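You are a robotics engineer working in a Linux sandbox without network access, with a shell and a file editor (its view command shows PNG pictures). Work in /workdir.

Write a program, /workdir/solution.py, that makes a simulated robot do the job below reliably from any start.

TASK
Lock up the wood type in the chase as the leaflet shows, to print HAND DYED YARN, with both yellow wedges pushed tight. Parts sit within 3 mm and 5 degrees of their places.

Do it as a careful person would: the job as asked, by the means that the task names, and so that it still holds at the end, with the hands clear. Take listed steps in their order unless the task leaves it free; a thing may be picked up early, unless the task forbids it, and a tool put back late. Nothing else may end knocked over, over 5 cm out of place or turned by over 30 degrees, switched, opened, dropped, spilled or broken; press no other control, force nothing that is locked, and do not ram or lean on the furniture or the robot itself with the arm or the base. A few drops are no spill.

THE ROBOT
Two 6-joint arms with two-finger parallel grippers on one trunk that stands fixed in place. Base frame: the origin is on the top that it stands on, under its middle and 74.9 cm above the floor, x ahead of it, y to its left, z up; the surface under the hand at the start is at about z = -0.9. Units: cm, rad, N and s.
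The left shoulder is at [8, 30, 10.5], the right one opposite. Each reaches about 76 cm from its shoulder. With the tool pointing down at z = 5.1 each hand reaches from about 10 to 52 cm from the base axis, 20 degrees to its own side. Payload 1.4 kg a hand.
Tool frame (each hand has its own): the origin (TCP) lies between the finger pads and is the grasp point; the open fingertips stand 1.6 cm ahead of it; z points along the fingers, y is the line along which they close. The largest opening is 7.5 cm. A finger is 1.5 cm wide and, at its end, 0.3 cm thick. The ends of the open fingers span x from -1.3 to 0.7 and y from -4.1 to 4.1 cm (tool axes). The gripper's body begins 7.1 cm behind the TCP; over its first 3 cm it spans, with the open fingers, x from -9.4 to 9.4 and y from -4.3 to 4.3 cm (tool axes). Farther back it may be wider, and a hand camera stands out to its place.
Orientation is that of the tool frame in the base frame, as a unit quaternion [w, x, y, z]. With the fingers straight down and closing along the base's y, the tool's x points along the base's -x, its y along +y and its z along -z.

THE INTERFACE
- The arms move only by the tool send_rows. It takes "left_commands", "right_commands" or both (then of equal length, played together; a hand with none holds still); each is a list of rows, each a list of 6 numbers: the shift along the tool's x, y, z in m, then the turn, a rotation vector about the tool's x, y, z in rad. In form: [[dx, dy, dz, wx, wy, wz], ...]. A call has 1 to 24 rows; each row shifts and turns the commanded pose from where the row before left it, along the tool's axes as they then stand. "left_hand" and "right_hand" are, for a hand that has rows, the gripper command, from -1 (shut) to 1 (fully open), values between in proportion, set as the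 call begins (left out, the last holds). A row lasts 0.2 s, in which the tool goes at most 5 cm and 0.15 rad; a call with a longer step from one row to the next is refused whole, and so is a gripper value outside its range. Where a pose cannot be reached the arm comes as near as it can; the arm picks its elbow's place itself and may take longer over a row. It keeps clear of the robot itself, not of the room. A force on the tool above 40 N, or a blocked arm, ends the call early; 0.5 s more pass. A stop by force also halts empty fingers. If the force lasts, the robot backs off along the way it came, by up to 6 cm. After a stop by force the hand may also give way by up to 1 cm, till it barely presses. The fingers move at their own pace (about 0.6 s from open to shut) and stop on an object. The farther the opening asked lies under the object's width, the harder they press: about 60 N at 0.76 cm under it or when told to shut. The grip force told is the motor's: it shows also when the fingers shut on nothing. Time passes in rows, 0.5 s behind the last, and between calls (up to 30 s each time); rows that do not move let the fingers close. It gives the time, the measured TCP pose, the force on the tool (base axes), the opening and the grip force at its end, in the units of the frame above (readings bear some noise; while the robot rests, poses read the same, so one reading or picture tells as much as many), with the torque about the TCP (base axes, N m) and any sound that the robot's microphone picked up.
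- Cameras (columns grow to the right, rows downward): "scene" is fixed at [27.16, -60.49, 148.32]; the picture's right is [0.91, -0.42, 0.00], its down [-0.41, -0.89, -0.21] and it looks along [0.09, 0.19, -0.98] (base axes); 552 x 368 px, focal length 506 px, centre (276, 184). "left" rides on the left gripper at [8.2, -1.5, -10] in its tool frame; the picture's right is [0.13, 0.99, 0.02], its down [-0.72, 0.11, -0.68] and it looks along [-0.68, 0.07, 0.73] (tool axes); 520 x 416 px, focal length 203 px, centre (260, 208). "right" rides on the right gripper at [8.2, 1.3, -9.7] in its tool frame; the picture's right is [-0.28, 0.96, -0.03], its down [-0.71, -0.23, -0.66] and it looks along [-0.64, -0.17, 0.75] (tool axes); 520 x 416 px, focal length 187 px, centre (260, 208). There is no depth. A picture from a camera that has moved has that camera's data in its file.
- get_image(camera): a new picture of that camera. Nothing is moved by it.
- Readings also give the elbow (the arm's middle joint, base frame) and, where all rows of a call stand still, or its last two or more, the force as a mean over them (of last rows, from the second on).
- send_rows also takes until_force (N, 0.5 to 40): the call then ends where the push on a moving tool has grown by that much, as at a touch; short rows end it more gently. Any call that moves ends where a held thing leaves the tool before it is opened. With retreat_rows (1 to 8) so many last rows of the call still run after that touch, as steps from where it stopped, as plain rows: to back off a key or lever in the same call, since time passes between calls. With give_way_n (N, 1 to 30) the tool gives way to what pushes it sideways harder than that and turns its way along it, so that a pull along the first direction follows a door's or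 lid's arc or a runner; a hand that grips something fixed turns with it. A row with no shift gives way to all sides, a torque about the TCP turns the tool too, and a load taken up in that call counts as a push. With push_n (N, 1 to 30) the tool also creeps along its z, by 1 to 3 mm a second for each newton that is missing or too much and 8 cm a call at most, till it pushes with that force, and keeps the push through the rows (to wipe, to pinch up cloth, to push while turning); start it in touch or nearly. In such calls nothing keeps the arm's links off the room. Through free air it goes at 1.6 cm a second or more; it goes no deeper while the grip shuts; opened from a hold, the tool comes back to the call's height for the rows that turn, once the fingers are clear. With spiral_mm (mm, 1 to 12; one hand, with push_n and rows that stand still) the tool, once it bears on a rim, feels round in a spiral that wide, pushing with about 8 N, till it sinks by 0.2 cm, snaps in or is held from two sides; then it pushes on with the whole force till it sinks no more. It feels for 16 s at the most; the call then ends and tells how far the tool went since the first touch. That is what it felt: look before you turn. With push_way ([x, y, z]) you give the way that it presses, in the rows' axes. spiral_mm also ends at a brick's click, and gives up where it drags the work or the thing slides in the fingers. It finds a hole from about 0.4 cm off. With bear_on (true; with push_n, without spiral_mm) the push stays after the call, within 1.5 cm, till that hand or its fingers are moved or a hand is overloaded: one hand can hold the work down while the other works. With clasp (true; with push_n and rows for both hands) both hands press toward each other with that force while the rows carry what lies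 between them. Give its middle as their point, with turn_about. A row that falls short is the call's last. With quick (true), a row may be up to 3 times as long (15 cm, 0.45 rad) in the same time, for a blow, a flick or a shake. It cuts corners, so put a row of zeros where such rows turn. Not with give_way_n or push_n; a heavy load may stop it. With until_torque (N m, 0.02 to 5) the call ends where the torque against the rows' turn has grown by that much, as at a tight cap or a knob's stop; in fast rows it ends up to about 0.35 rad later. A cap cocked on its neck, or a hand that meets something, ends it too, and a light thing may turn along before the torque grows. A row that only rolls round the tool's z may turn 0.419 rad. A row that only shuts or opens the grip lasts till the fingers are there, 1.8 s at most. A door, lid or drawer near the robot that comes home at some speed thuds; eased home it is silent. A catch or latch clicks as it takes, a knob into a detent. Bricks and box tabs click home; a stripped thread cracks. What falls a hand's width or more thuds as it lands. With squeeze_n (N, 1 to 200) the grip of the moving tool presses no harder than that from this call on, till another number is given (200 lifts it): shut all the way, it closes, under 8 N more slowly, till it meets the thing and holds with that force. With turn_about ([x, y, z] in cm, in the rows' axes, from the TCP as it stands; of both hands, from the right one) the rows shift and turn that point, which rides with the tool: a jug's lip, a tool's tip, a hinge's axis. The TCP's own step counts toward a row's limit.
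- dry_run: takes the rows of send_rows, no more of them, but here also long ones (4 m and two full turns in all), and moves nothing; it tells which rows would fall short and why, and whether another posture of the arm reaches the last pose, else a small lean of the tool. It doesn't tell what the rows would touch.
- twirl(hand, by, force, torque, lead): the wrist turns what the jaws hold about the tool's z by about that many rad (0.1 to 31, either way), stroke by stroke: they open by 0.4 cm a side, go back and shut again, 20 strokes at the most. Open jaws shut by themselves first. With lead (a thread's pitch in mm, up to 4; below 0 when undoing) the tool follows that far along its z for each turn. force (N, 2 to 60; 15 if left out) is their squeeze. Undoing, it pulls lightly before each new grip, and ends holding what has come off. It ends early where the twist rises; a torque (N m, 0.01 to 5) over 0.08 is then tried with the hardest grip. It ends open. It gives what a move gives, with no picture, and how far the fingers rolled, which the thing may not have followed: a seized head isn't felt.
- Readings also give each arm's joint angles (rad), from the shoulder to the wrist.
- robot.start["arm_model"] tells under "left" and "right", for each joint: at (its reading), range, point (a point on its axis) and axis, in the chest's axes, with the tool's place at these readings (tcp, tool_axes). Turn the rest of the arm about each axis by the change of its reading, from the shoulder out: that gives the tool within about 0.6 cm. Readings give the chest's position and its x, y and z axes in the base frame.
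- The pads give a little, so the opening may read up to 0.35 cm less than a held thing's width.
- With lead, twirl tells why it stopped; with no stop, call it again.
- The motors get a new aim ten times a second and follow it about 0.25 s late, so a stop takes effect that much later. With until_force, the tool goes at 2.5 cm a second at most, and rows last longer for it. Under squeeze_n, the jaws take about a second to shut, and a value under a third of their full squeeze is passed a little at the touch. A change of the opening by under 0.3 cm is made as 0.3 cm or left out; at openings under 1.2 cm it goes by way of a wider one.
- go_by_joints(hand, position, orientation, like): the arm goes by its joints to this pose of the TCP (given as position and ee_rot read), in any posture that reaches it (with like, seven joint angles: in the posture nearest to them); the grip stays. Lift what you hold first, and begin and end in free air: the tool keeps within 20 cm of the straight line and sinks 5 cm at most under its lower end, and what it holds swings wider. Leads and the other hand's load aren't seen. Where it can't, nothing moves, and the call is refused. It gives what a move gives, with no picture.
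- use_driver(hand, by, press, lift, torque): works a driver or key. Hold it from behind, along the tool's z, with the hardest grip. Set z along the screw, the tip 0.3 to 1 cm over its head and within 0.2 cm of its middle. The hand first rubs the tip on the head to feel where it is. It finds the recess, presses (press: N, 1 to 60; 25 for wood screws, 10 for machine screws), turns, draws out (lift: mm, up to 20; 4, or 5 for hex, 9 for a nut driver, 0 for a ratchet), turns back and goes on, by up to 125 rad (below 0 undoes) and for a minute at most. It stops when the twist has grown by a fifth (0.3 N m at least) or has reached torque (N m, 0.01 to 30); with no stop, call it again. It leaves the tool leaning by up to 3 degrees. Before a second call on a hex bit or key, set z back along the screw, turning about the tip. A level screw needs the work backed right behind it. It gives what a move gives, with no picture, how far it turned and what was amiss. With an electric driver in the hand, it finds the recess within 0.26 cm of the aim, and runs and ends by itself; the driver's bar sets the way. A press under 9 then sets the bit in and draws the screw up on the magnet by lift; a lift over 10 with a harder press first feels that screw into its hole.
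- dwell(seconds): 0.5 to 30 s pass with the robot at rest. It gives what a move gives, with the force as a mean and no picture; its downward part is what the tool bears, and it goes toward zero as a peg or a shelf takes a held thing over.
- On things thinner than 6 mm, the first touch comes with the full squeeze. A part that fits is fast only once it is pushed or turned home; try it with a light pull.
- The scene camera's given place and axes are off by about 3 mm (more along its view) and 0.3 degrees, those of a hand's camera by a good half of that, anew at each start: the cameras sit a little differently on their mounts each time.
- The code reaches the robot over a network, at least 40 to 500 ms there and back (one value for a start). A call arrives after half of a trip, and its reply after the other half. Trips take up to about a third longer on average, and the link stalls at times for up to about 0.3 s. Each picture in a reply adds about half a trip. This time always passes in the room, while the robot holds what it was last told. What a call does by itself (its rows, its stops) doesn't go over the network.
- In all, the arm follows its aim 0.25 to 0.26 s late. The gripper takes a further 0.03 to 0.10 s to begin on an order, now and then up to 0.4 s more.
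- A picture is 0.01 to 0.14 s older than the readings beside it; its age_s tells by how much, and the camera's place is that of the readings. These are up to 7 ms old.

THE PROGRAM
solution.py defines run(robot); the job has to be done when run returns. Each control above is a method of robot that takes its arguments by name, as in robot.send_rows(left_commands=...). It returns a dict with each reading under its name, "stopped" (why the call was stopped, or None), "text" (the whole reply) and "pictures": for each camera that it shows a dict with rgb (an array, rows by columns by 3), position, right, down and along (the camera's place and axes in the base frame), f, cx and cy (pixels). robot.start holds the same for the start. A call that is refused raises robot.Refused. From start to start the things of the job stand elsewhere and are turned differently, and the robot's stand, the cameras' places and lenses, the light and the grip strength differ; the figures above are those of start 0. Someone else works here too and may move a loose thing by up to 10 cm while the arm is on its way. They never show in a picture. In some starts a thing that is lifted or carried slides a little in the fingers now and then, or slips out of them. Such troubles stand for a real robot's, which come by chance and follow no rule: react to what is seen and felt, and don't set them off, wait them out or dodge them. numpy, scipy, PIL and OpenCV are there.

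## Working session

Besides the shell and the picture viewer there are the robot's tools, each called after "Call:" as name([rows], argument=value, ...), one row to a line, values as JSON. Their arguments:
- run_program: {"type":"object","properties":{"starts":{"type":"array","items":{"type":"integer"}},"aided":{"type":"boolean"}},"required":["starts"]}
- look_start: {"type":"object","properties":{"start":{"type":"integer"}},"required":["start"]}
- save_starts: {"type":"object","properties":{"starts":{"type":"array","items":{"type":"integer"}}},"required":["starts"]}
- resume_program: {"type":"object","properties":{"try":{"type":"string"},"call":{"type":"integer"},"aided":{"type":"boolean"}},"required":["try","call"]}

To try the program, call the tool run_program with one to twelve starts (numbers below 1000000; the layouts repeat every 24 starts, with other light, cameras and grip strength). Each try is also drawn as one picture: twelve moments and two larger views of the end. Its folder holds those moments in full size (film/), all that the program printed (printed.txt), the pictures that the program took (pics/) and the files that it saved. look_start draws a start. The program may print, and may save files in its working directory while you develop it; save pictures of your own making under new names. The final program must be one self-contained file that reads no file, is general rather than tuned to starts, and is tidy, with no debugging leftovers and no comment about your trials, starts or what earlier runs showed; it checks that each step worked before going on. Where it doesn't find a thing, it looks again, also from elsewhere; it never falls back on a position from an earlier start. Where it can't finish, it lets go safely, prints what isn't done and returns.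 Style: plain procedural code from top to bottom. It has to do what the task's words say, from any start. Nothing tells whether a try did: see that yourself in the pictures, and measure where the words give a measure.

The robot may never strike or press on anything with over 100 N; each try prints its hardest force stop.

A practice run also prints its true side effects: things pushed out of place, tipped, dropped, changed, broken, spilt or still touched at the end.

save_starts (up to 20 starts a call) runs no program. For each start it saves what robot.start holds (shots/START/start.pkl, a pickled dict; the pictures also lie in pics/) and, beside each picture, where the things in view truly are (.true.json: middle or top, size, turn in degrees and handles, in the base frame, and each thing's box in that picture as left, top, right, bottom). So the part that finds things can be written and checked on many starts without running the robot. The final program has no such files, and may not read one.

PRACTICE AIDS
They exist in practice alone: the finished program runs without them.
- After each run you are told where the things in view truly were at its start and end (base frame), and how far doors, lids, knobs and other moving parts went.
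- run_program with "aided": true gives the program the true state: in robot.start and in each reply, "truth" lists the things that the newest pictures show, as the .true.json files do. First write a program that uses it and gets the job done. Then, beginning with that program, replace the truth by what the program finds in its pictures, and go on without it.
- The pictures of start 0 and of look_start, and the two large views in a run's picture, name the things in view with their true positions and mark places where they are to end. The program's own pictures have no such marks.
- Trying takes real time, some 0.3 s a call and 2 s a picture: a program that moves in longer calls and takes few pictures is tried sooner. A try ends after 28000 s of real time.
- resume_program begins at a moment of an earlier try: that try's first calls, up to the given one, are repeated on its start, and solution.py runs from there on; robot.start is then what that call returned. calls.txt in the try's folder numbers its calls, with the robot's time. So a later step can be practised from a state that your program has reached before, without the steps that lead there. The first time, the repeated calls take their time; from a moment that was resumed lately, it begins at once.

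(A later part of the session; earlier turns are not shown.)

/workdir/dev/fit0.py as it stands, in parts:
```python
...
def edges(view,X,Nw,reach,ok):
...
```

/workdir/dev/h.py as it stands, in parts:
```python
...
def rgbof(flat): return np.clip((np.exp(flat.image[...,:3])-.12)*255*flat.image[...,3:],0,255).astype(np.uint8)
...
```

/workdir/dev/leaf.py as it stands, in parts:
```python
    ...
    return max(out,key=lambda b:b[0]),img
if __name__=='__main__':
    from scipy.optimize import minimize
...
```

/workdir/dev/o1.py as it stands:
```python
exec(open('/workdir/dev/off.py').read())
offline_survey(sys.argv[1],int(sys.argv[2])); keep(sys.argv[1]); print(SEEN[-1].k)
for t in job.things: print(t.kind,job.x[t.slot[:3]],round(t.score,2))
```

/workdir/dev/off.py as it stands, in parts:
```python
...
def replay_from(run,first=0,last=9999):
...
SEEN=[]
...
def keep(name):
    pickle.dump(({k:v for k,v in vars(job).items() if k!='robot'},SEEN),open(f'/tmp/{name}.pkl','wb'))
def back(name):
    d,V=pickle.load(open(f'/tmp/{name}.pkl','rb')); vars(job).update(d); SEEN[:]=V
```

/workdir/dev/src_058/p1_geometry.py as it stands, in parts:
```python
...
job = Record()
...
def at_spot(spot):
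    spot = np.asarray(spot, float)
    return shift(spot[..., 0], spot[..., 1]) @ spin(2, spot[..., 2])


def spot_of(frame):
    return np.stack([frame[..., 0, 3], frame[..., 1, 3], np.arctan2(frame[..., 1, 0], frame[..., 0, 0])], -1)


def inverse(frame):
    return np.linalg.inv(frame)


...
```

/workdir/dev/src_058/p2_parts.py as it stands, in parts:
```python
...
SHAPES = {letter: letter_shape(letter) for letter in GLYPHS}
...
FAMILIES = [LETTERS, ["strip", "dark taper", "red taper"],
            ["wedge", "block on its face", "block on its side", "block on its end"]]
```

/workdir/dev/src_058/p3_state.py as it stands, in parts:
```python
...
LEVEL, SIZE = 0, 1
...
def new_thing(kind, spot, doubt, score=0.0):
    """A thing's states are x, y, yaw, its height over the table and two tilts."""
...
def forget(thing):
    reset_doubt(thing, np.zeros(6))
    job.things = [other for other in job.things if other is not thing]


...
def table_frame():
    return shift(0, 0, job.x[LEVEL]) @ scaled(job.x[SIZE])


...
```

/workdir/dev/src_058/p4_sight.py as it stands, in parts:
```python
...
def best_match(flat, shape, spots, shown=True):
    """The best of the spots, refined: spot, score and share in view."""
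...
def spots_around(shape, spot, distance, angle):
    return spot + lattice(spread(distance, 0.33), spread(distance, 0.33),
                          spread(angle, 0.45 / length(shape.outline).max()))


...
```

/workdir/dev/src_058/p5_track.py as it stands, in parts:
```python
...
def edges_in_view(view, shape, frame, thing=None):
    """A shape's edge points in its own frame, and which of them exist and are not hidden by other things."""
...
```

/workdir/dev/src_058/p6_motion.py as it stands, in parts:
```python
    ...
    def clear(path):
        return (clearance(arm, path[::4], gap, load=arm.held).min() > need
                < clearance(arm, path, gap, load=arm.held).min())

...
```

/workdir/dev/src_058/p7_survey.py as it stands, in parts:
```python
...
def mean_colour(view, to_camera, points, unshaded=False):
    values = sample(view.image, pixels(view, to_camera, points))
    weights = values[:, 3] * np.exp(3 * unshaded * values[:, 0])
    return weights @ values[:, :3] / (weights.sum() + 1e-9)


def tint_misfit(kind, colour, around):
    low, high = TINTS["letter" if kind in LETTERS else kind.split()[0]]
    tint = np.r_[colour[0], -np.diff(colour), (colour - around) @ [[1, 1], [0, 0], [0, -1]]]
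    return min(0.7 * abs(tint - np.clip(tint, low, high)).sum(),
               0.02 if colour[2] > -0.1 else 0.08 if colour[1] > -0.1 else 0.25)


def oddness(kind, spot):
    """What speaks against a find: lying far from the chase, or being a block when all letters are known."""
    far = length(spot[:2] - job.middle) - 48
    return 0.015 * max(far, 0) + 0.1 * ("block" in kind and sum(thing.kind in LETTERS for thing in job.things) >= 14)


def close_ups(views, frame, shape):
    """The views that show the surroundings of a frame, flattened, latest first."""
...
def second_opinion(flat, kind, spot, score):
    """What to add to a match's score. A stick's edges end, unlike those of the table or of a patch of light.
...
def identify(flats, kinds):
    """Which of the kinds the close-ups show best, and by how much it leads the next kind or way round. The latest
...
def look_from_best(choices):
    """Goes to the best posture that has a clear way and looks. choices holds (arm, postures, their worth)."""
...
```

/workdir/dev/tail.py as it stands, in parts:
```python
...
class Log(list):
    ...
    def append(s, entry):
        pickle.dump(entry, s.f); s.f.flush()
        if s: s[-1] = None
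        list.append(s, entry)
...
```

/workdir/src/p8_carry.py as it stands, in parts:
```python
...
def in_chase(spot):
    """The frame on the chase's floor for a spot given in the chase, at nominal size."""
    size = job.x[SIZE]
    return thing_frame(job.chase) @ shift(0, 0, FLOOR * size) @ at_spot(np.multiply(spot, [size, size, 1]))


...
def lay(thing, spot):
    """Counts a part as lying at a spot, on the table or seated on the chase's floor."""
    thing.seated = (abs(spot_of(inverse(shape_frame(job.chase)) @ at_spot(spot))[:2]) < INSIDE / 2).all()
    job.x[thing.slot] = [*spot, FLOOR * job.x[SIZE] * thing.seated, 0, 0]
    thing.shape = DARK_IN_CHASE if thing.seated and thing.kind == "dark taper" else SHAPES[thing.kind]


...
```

View /workdir/v/a.png

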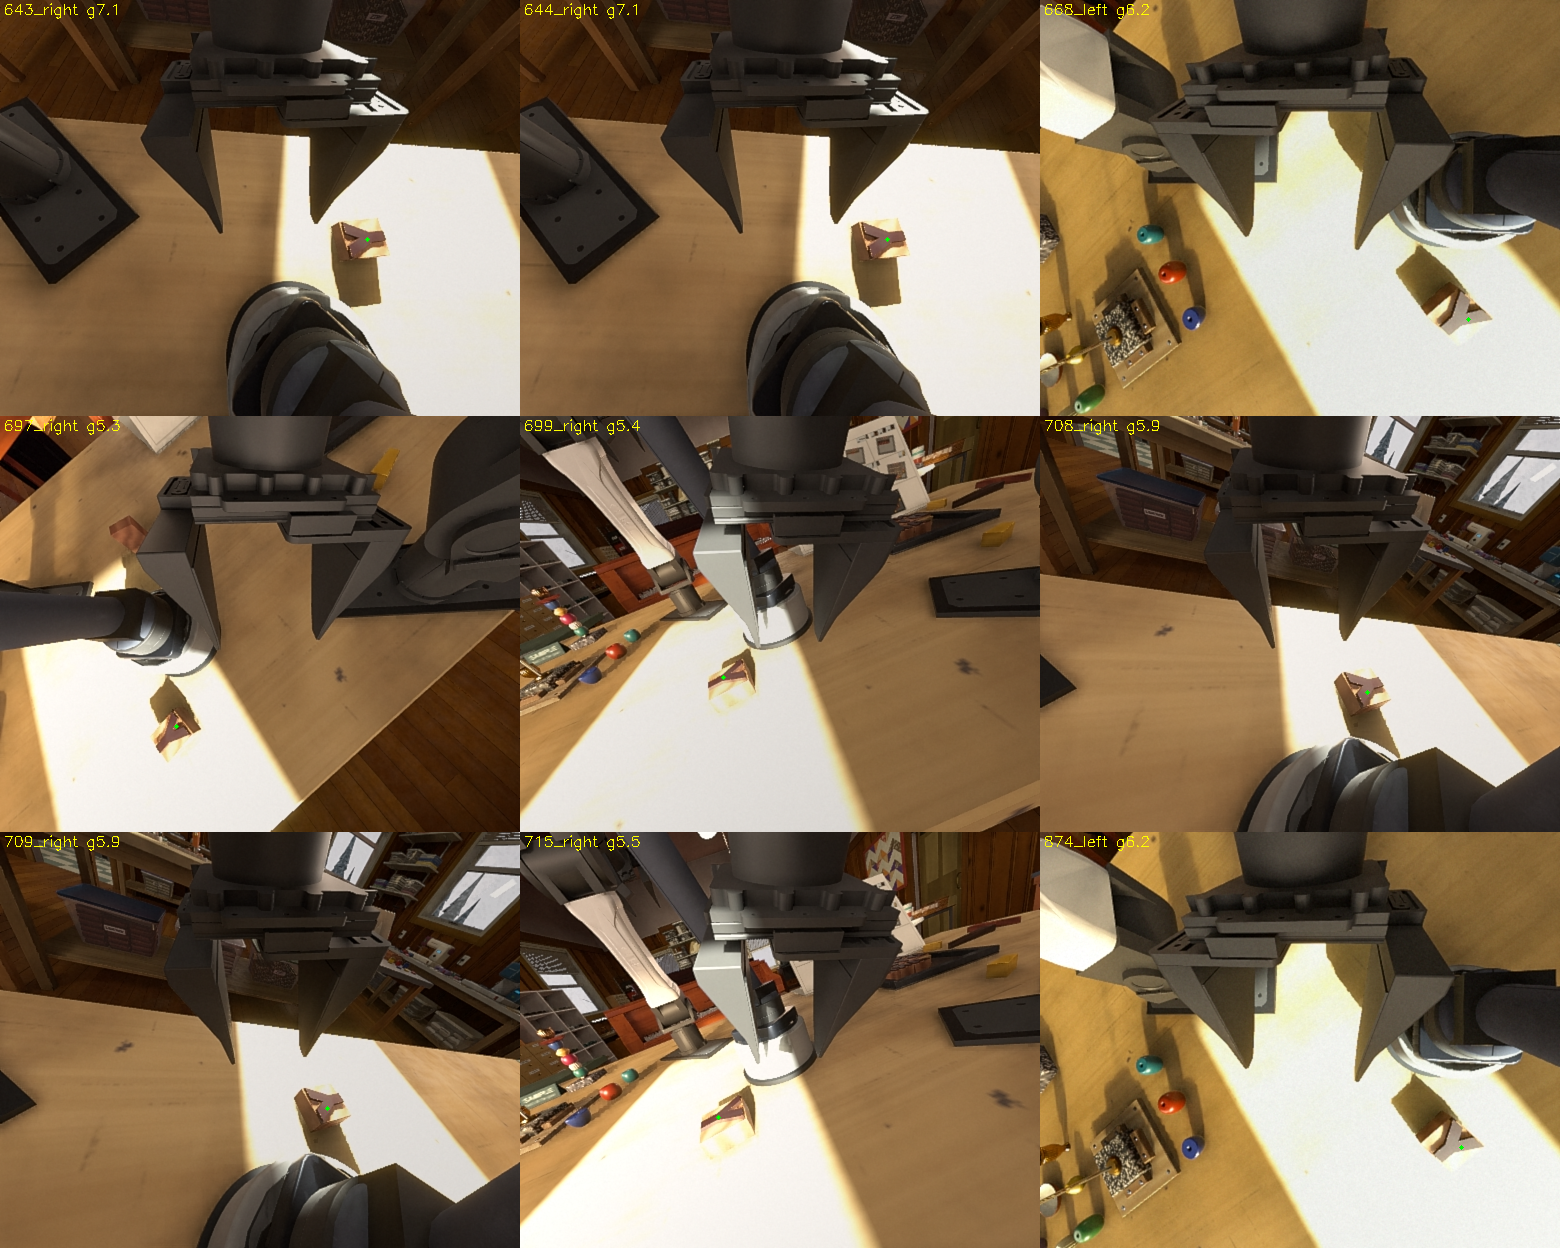

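Call:
save_starts(starts=[101])

```text
shots/101: start.pkl, pics/000_scene.true.json, pics/000_right.true.json, pics/000_left.true.json
```

```bash
cd /workdir && (python dev/o1.py 060_start100 137 > /tmp/o100.txt 2>&1 &) ; cat > dev/o2.py <<'E'
exec(open('/workdir/dev/off.py').read())
def terms(views,kind,spot,tag='a'):
    shape=SHAPES[kind]; flats=close_ups(views,table_frame()@at_spot(np.array(spot)/[job.x[SIZE],job.x[SIZE],1]),shape); T=[]
    ring = np.c_[shape.edges[:, :2] + 2 * shape.edges[:, 2:4], np.ones(len(shape.edges))]
    for flat in flats:
        found,score,share=best_match(flat,shape,spots_around(shape,0,.66,.05),edges_in_view(flat.view,shape,flat.frame)[1])
        tc=inverse(flat.view.frame)@flat.frame@at_spot(found); c,a=mean_colour(flat.view,tc,shape.face),mean_colour(flat.view,tc,ring)
        print(flat.view.k,'w %.2f score %.2f share %.2f second %.2f tint %.2f'%(flat.weight,score,share,second_opinion(flat,kind,found,score),tint_misfit(kind,c,a)),found,c,a)
        T.append(np.hstack([rgbof(flat),np.clip(np.dstack([flat.field[...,2:],flat.field[...,2]])*127+128,0,255).astype(np.uint8)]))
    f=identify(flats,next(k for k in FAMILIES if kind in k)); print('odd',oddness(kind,np.array(spot)),[(o.kind,o.spot,round(o.score,2),round(o.weight,1)) for o in [f]+f.others[:4]])
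    cv2.imwrite(f'/workdir/v/{tag}.png',cv2.resize(np.vstack(T),None,fx=3,fy=3,interpolation=cv2.INTER_CUBIC)[...,::-1])
if __name__=='__main__':
    back('060_start108'); terms(SEEN,'strip',[68.9,33.85,.85]); terms(SEEN,'strip',[64.98,19.85,.72],'b')
E
python dev/o2.py; sleep 45; cat /tmp/o100.txt
```

```text
187 w 1.18 score 0.55 share 0.72 second -0.07 tint 0.07 [ 0.1   0.06 -0.03] [ 0.04  0.01 -0.27] [-0.15 -0.26 -0.58]
137 w 1.30 score 0.46 share 0.59 second 0.00 tint 0.06 [ 0.29 -0.33  0.  ] [ 0.1   0.08 -0.2 ] [-0.11 -0.2  -0.48]
121 w 0.97 score 0.49 share 0.83 second 0.00 tint 0.02 [-0.33 -0.04 -0.01] [ 0.08  0.09 -0.04] [-0.24 -0.34 -0.62]
107 w 1.30 score 0.49 share 0.68 second -0.06 tint 0.07 [ 0.33  0.   -0.01] [ 0.09  0.07 -0.2 ] [-0.14 -0.25 -0.56]
102 w 1.30 score 0.49 share 1.00 second -0.08 tint 0.08 [ 0.27  0.08 -0.01] [ 0.11  0.1  -0.15] [-0.08 -0.17 -0.47]
36 w 0.97 score 0.49 share 1.00 second -0.07 tint 0.08 [0.08 0.   0.  ] [ 0.12  0.11 -0.16] [-0.07 -0.17 -0.46]
47 w 0.79 score 0.56 share 0.82 second -0.05 tint 0.07 [ 0.37 -0.06 -0.01] [ 0.1   0.08 -0.19] [-0.08 -0.18 -0.49]
odd 0.0 [('dark taper', array([68.53, 35.02, -2.14]), np.float64(0.44), np.float64(4.6)), ('dark taper', array([66.43, 34.48,  0.85]), np.float64(0.43), np.float64(4.4)), ('red taper', array([68.64, 33.99, -2.47]), np.float64(0.43), np.float64(5.3)), ('red taper', array([67.93, 34.46,  0.68]), np.float64(0.4), np.float64(5.1)), ('strip', array([69.06, 34.03,  0.84]), np.float64(0.37), np.float64(5.5))]
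162 w 1.30 score 0.60 share 0.65 second 0.00 tint 0.00 [0.1  0.   0.02] [ 0.11 -0.01 -0.39] [-0.13 -0.21 -0.52]
128 w 1.30 score 0.55 share 1.00 second 0.00 tint 0.00 [0.39 0.   0.  ] [ 0.05 -0.07 -0.42] [-0.1  -0.22 -0.53]
102 w 0.69 score 0.44 share 0.76 second -0.04 tint 0.05 [ 0.29  0.19 -0.01] [-0.2  -0.25 -0.45] [-0.27 -0.43 -0.74]
93 w 1.30 score 0.57 share 0.62 second 0.00 tint 0.00 [0.1  0.1  0.01] [ 0.11 -0.01 -0.4 ] [-0.08 -0.16 -0.46]
91 w 1.30 score 0.74 share 0.91 second -0.04 tint 0.00 [-0.1  0.2  0. ] [ 0.08 -0.1  -0.51] [-0.1  -0.23 -0.57]
47 w 1.30 score 0.51 share 1.00 second 0.00 tint 0.00 [0.1  0.   0.01] [ 0.06 -0.06 -0.43] [-0.13 -0.25 -0.57]
36 w 0.85 score 0.51 share 0.79 second 0.00 tint 0.03 [0.11 0.16 0.  ] [ 0.09  0.01 -0.29] [-0.06 -0.13 -0.39]
odd 0.0 [('strip', array([64.95, 19.93,  0.72]), np.float64(0.56), np.float64(6.0)), ('red taper', array([65.53, 19.26,  0.72]), np.float64(0.51), np.float64(5.6)), ('dark taper', array([62.8 , 21.09,  0.73]), np.float64(0.43), np.float64(4.6)), ('dark taper', array([65.23, 21.56, -2.25]), np.float64(0.43), np.float64(4.6)), ('red taper', array([64.81, 20.12, -2.58]), np.float64(0.41), np.float64(5.0))]
```

View /workdir/v/a.png

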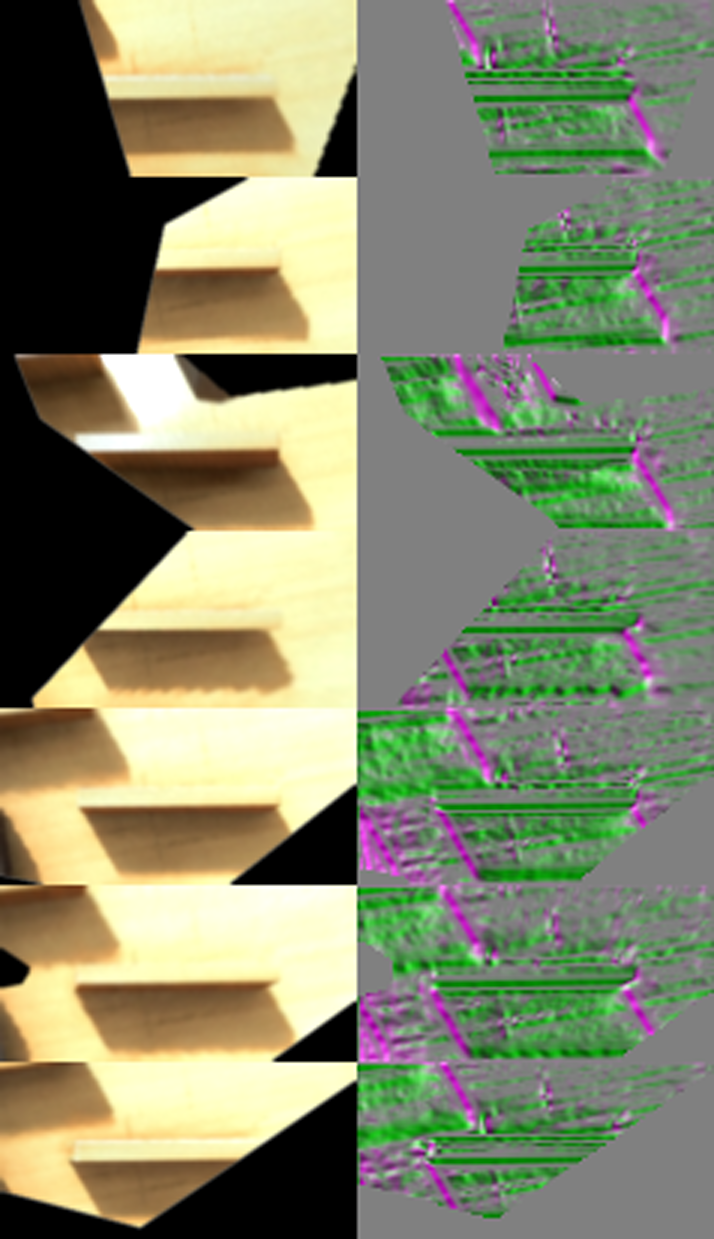

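```bash
cd /workdir; cat /tmp/o100.txt | cut -c1-300; cat > dev/o3.py <<'E'
__name__='x'; exec(open('/workdir/dev/o2.py').read())
back('060_start100')
for t in job.things:
    if t.kind in 'HANDYER' or t.kind=='strip': forget(t)
for s in job.steps[:13]:
    sp=spot_of(in_chase(s.spot)); lay(new_thing(s.kind,sp,.1,.7),sp)
SEEN.clear(); replay_from('060_start100',643,999)
while look_from_best(None): pass
keep('100b')
for a,b in((643,651),(654,662),(654,670),(654,728),(731,806),(810,876)):
    print(a,b)
    try: terms([v for v in SEEN if a<=v.k<=b],'Y',[-11.8,-1,-2.286],'c%d'%b)
    except Exception as e: print('none',repr(e))
E
python dev/o3.py 2>&1 | sed 's/np.float64//g;s/array//g'
```

```text
leaflet [52.7  -6.45  5.43  1.1 ] chase [ 37.56 -16.76]
leaflet [52.85 -7.    5.43  1.09] chase [ 37.81 -17.21   5.3 ] [-0.59  0.98]
stock 20 [] [('D', array([ 75., -27.]), np.float64(0.78), np.float64(1.0), np.float64(0.17)), ('strip', array([ 58., -59.]), np.float64(0.7), np.float64(1.1), np.float64(0.3))]
stock 24 [] []
things chase:0.84 D:0.83 D:0.82 D:0.83 H:0.79 Y:0.76 R:0.76 E:0.65 N:0.69 N:0.70 S:0.67 A:0.60 A:0.58 Y:0.69 dark taper:0.80 red taper:0.84 strip:0.62 strip:0.68 wedge:0.87 wedge:0.86 block on its side:0.39
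93
chase [ 37.98 -17.11   5.29] 0.84
D [ 74.94 -26.93  -1.46] 0.83
D [12.6  -1.08  0.49] 0.82
D [ 39.75 -41.15   2.46] 0.83
H [ 50.47 -47.08   2.02] 0.79
Y [19.69 -7.71  0.27] 0.76
R [ 57.75 -42.35   0.03] 0.76
E [33.99  4.59  2.55] 0.65
N [22.48 15.82 -0.06] 0.69
N [ 14.18 -21.57   1.21] 0.7
S [29.14 -1.08  1.97] 0.67
A [  9.76 -14.54  -0.19] 0.6
A [38.18 13.03  2.43] 0.58
Y [-5.14 -8.13 -2.29] 0.69
dark taper [ 58.37 -33.43   2.46] 0.8
red taper [ 69.91 -40.27  -2.72] 0.84
strip [ 36.62 -36.     0.74] 0.62
strip [ 58.25 -58.48   2.37] 0.68
wedge [ 21.97 -28.14  -0.59] 0.87
wedge [ 59.91 -25.04  -2.08] 0.86
block on its side [16.79  9.63 -2.51] 0.39
643 651
651 w 0.43 score 0.57 share 1.00 second -0.06 tint 0.00 [-0.27  0.06 -0.03] [-0.13 -0.3  -0.48] [-0.   -0.1  -0.25]
649 w 0.71 score 0.60 share 1.00 second -0.07 tint 0.00 [-0.33 -0.1   0.  ] [-0.16 -0.36 -0.56] [ 0.11  0.03 -0.13]
644 w 1.16 score 0.55 share 1.00 second -0.01 tint 0.00 [-0.33  0.    0.  ] [-0.25 -0.45 -0.63] [-0.07 -0.17 -0.33]
643 w 1.16 score 0.55 share 1.00 second -0.01 tint 0.00 [-0.33  0.    0.  ] [-0.29 -0.48 -0.66] [-0.15 -0.25 -0.4 ]
odd 0.06292698870827645 [('Y', ([-11.6 ,  -0.75,  -2.29]), (0.47), (3.8)), ('A', ([-11.4 ,  -0.67,   0.76]), (0.21), (3.8)), ('N', ([-11.68,  -1.19,  -2.08]), (0.18), (3.8)), ('R', ([-11.8 ,  -0.91,   0.87]), (0.17), (3.8)), ('D', ([-11.87,  -1.03,  -2.27]), (0.15), (3.8))]
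654 662
662 w 0.73 score 0.58 share 1.00 second -0.07 tint 0.00 [-0.5  0.   0. ] [-0.25 -0.46 -0.66] [-0.16 -0.25 -0.43]
660 w 0.72 score 0.58 share 1.00 second -0.07 tint 0.00 [-0.47  0.    0.03] [-0.23 -0.44 -0.64] [-0.11 -0.2  -0.37]
658 w 0.59 score 0.53 share 0.90 second -0.06 tint 0.00 [-0.33  0.1  -0.04] [-0.22 -0.41 -0.56] [-0.24 -0.38 -0.59]
656 w 0.72 score 0.60 share 1.00 second -0.06 tint 0.00 [-0.33  0.04  0.  ] [-0.27 -0.48 -0.68] [-0.17 -0.27 -0.43]
654 w 0.69 score 0.37 share 0.57 second -0.09 tint 0.00 [-0.7   0.29 -0.14] [-0.3  -0.52 -0.7 ] [-0.29 -0.43 -0.69]
odd 0.06292698870827645 [('Y', ([-11.48,  -0.7 ,  -2.29]), (0.43), (3.1)), ('A', ([-11.26,  -0.67,   0.76]), (0.19), (3.0)), ('R', ([-11.85,  -1.17,   1.07]), (0.13), (2.6)), ('N', ([-11.74,  -0.97,  -2.17]), (0.13), (2.6)), ('R', ([-11.69,  -1.08,  -2.21]), (0.12), (2.8))]
654 670
670 w 0.69 score 0.51 share 1.00 second -0.05 tint 0.00 [-0.04  0.39 -0.03] [-0.21 -0.34 -0.54] [-0.09 -0.17 -0.38]
668 w 0.95 score 0.51 share 1.00 second -0.01 tint 0.00 [-0.17  0.04 -0.02] [-0.2  -0.29 -0.44] [-0.2  -0.27 -0.45]
662 w 0.73 score 0.58 share 1.00 second -0.07 tint 0.00 [-0.5  0.   0. ] [-0.25 -0.46 -0.66] [-0.16 -0.25 -0.43]
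656 w 0.72 score 0.60 share 1.00 second -0.06 tint 0.00 [-0.33  0.04  0.  ] [-0.27 -0.48 -0.68] [-0.17 -0.27 -0.43]
660 w 0.72 score 0.58 share 1.00 second -0.07 tint 0.00 [-0.47  0.    0.03] [-0.23 -0.44 -0.64] [-0.11 -0.2  -0.37]
654 w 0.69 score 0.37 share 0.57 second -0.09 tint 0.00 [-0.7   0.29 -0.14] [-0.3  -0.52 -0.7 ] [-0.29 -0.43 -0.69]
658 w 0.59 score 0.53 share 0.90 second -0.06 tint 0.00 [-0.33  0.1  -0.04] [-0.22 -0.41 -0.56] [-0.24 -0.38 -0.59]
odd 0.06292698870827645 [('Y', ([-11.52,  -0.82,  -2.3 ]), (0.43), (4.9)), ('A', ([-11.3 ,  -0.72,   0.76]), (0.24), (4.8)), ('R', ([-11.67,  -1.01,   0.83]), (0.18), (4.7)), ('N', ([-11.72,  -1.03,  -2.22]), (0.16), (4.4)), ('R', ([-11.71,  -1.13,  -2.19]), (0.14), (4.6))]
654 728
717 w 0.64 score 0.54 share 1.00 second -0.13 tint 0.00 [-1.16  0.   -0.  ] [-0.06 -0.23 -0.39] [ 0.04 -0.09 -0.23]
715 w 0.76 score 0.56 share 1.00 second -0.13 tint 0.00 [-0.86  0.04 -0.04] [-0.16 -0.36 -0.56] [ 0.01 -0.08 -0.27]
713 w 0.73 score 0.57 share 1.00 second -0.06 tint 0.00 [-0.37  0.06  0.  ] [-0.28 -0.5  -0.7 ] [-0.19 -0.29 -0.46]
668 w 0.95 score 0.51 share 1.00 second -0.01 tint 0.00 [-0.17  0.04 -0.02] [-0.2  -0.29 -0.44] [-0.2  -0.27 -0.45]
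709 w 0.85 score 0.50 share 1.00 second -0.06 tint 0.00 [-0.29 -0.23  0.  ] [-0.26 -0.41 -0.55] [-0.18 -0.28 -0.42]
708 w 0.85 score 0.50 share 1.00 second -0.05 tint 0.00 [-0.29 -0.23  0.  ] [-0.21 -0.36 -0.5 ] [-0.11 -0.2  -0.34]
699 w 0.74 score 0.55 share 1.00 second -0.11 tint 0.00 [-0.8  0.   0. ] [-0.24 -0.45 -0.65] [-0.07 -0.15 -0.35]
odd 0.06292698870827645 [('Y', ([-11.5 ,  -0.58,  -2.3 ]), (0.39), (6.1)), ('A', ([-11.39,  -0.51,   0.82]), (0.19), (6.1)), ('R', ([-11.85,  -0.9 ,   0.87]), (0.14), (6.1)), ('N', ([-11.61,  -1.02,  -2.1 ]), (0.11), (6.1)), ('Y', ([-11.8 ,  -1.06,   0.78]), (0.1), (6.1))]
731 806
799 w 0.69 score 0.53 share 1.00 second -0.05 tint 0.00 [-0.13  0.39 -0.04] [-0.19 -0.32 -0.52] [-0.02 -0.1  -0.31]
793 w 0.74 score 0.56 share 1.00 second -0.06 tint 0.00 [-0.23  0.    0.04] [-0.17 -0.38 -0.58] [ 0.05 -0.04 -0.21]
763 w 0.35 score 0.61 share 1.00 second -0.06 tint 0.00 [-0.41  0.04 -0.02] [-0.13 -0.29 -0.55] [ 0.04 -0.04 -0.24]
739 w 0.71 score 0.33 share 0.56 second -0.11 tint 0.00 [-0.2   0.49 -0.11] [-0.4  -0.61 -0.79] [-0.42 -0.56 -0.8 ]
odd 0.06292698870827645 [('Y', ([-11.52,  -0.92,  -2.3 ]), (0.41), (2.1)), ('A', ([-11.31,  -0.83,   0.8 ]), (0.2), (2.4)), ('R', ([-11.77,  -1.27,  -2.23]), (0.2), (2.0)), ('N', ([-11.63,  -1.22,  -2.18]), (0.19), (2.0)), ('R', ([-11.81,  -1.32,   1.  ]), (0.19), (2.0))]
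810 876
876 w 0.68 score 0.52 share 1.00 second -0.05 tint 0.00 [-0.13  0.2  -0.02] [-0.2  -0.34 -0.54] [-0.04 -0.13 -0.34]
874 w 0.95 score 0.53 share 1.00 second -0.00 tint 0.00 [-0.29 -0.06  0.  ] [-0.14 -0.23 -0.39] [-0.1  -0.17 -0.35]
859 w 0.48 score 0.27 share 1.00 second -0.17 tint 0.00 [-0.62  0.46  0.05] [-0.12 -0.18 -0.24] [-0.21 -0.28 -0.4 ]
846 w 0.72 score 0.60 share 1.00 second -0.07 tint 0.00 [-0.33  0.    0.03] [-0.22 -0.43 -0.63] [-0.09 -0.19 -0.35]
812 w 0.34 score 0.57 share 1.00 second -0.06 tint 0.00 [-0.33  0.    0.  ] [-0.13 -0.29 -0.54] [ 0.07 -0.01 -0.2 ]
odd 0.06292698870827645 [('Y', ([-11.56,  -0.81,  -2.28]), (0.39), (3.5)), ('A', ([-11.42,  -0.71,   0.76]), (0.22), (3.4)), ('N', ([-11.78,  -1.07,  -2.24]), (0.18), (3.3)), ('R', ([-11.76,  -1.05,   0.89]), (0.17), (3.4)), ('R', ([-11.79,  -1.11,  -2.21]), (0.14), (3.5))]
```

```bash
cd /workdir && ls && wc -l src/*.py && ls /tmp/*.pkl
```

```text
cache
dev
mont.py
pics
runs
shots
solution.py
src
src_021
src_024
start0
up.py
v
   119 src/p1_geometry.py
   134 src/p2_parts.py
   141 src/p3_state.py
   164 src/p4_sight.py
   217 src/p5_track.py
   318 src/p6_motion.py
   528 src/p7_survey.py
   400 src/p8_carry.py
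   257 src/p8z_fallen.py
   469 src/p9_forme.py
  2747 total
/tmp/060_start100.pkl
/tmp/060_start108.pkl
/tmp/100b.pkl
/tmp/E.pkl
/tmp/col.pkl
```

Call:
save_starts(starts=[0])

```text
shots/0: start.pkl, pics/000_scene.true.json, pics/000_right.true.json, pics/000_left.true.json
```

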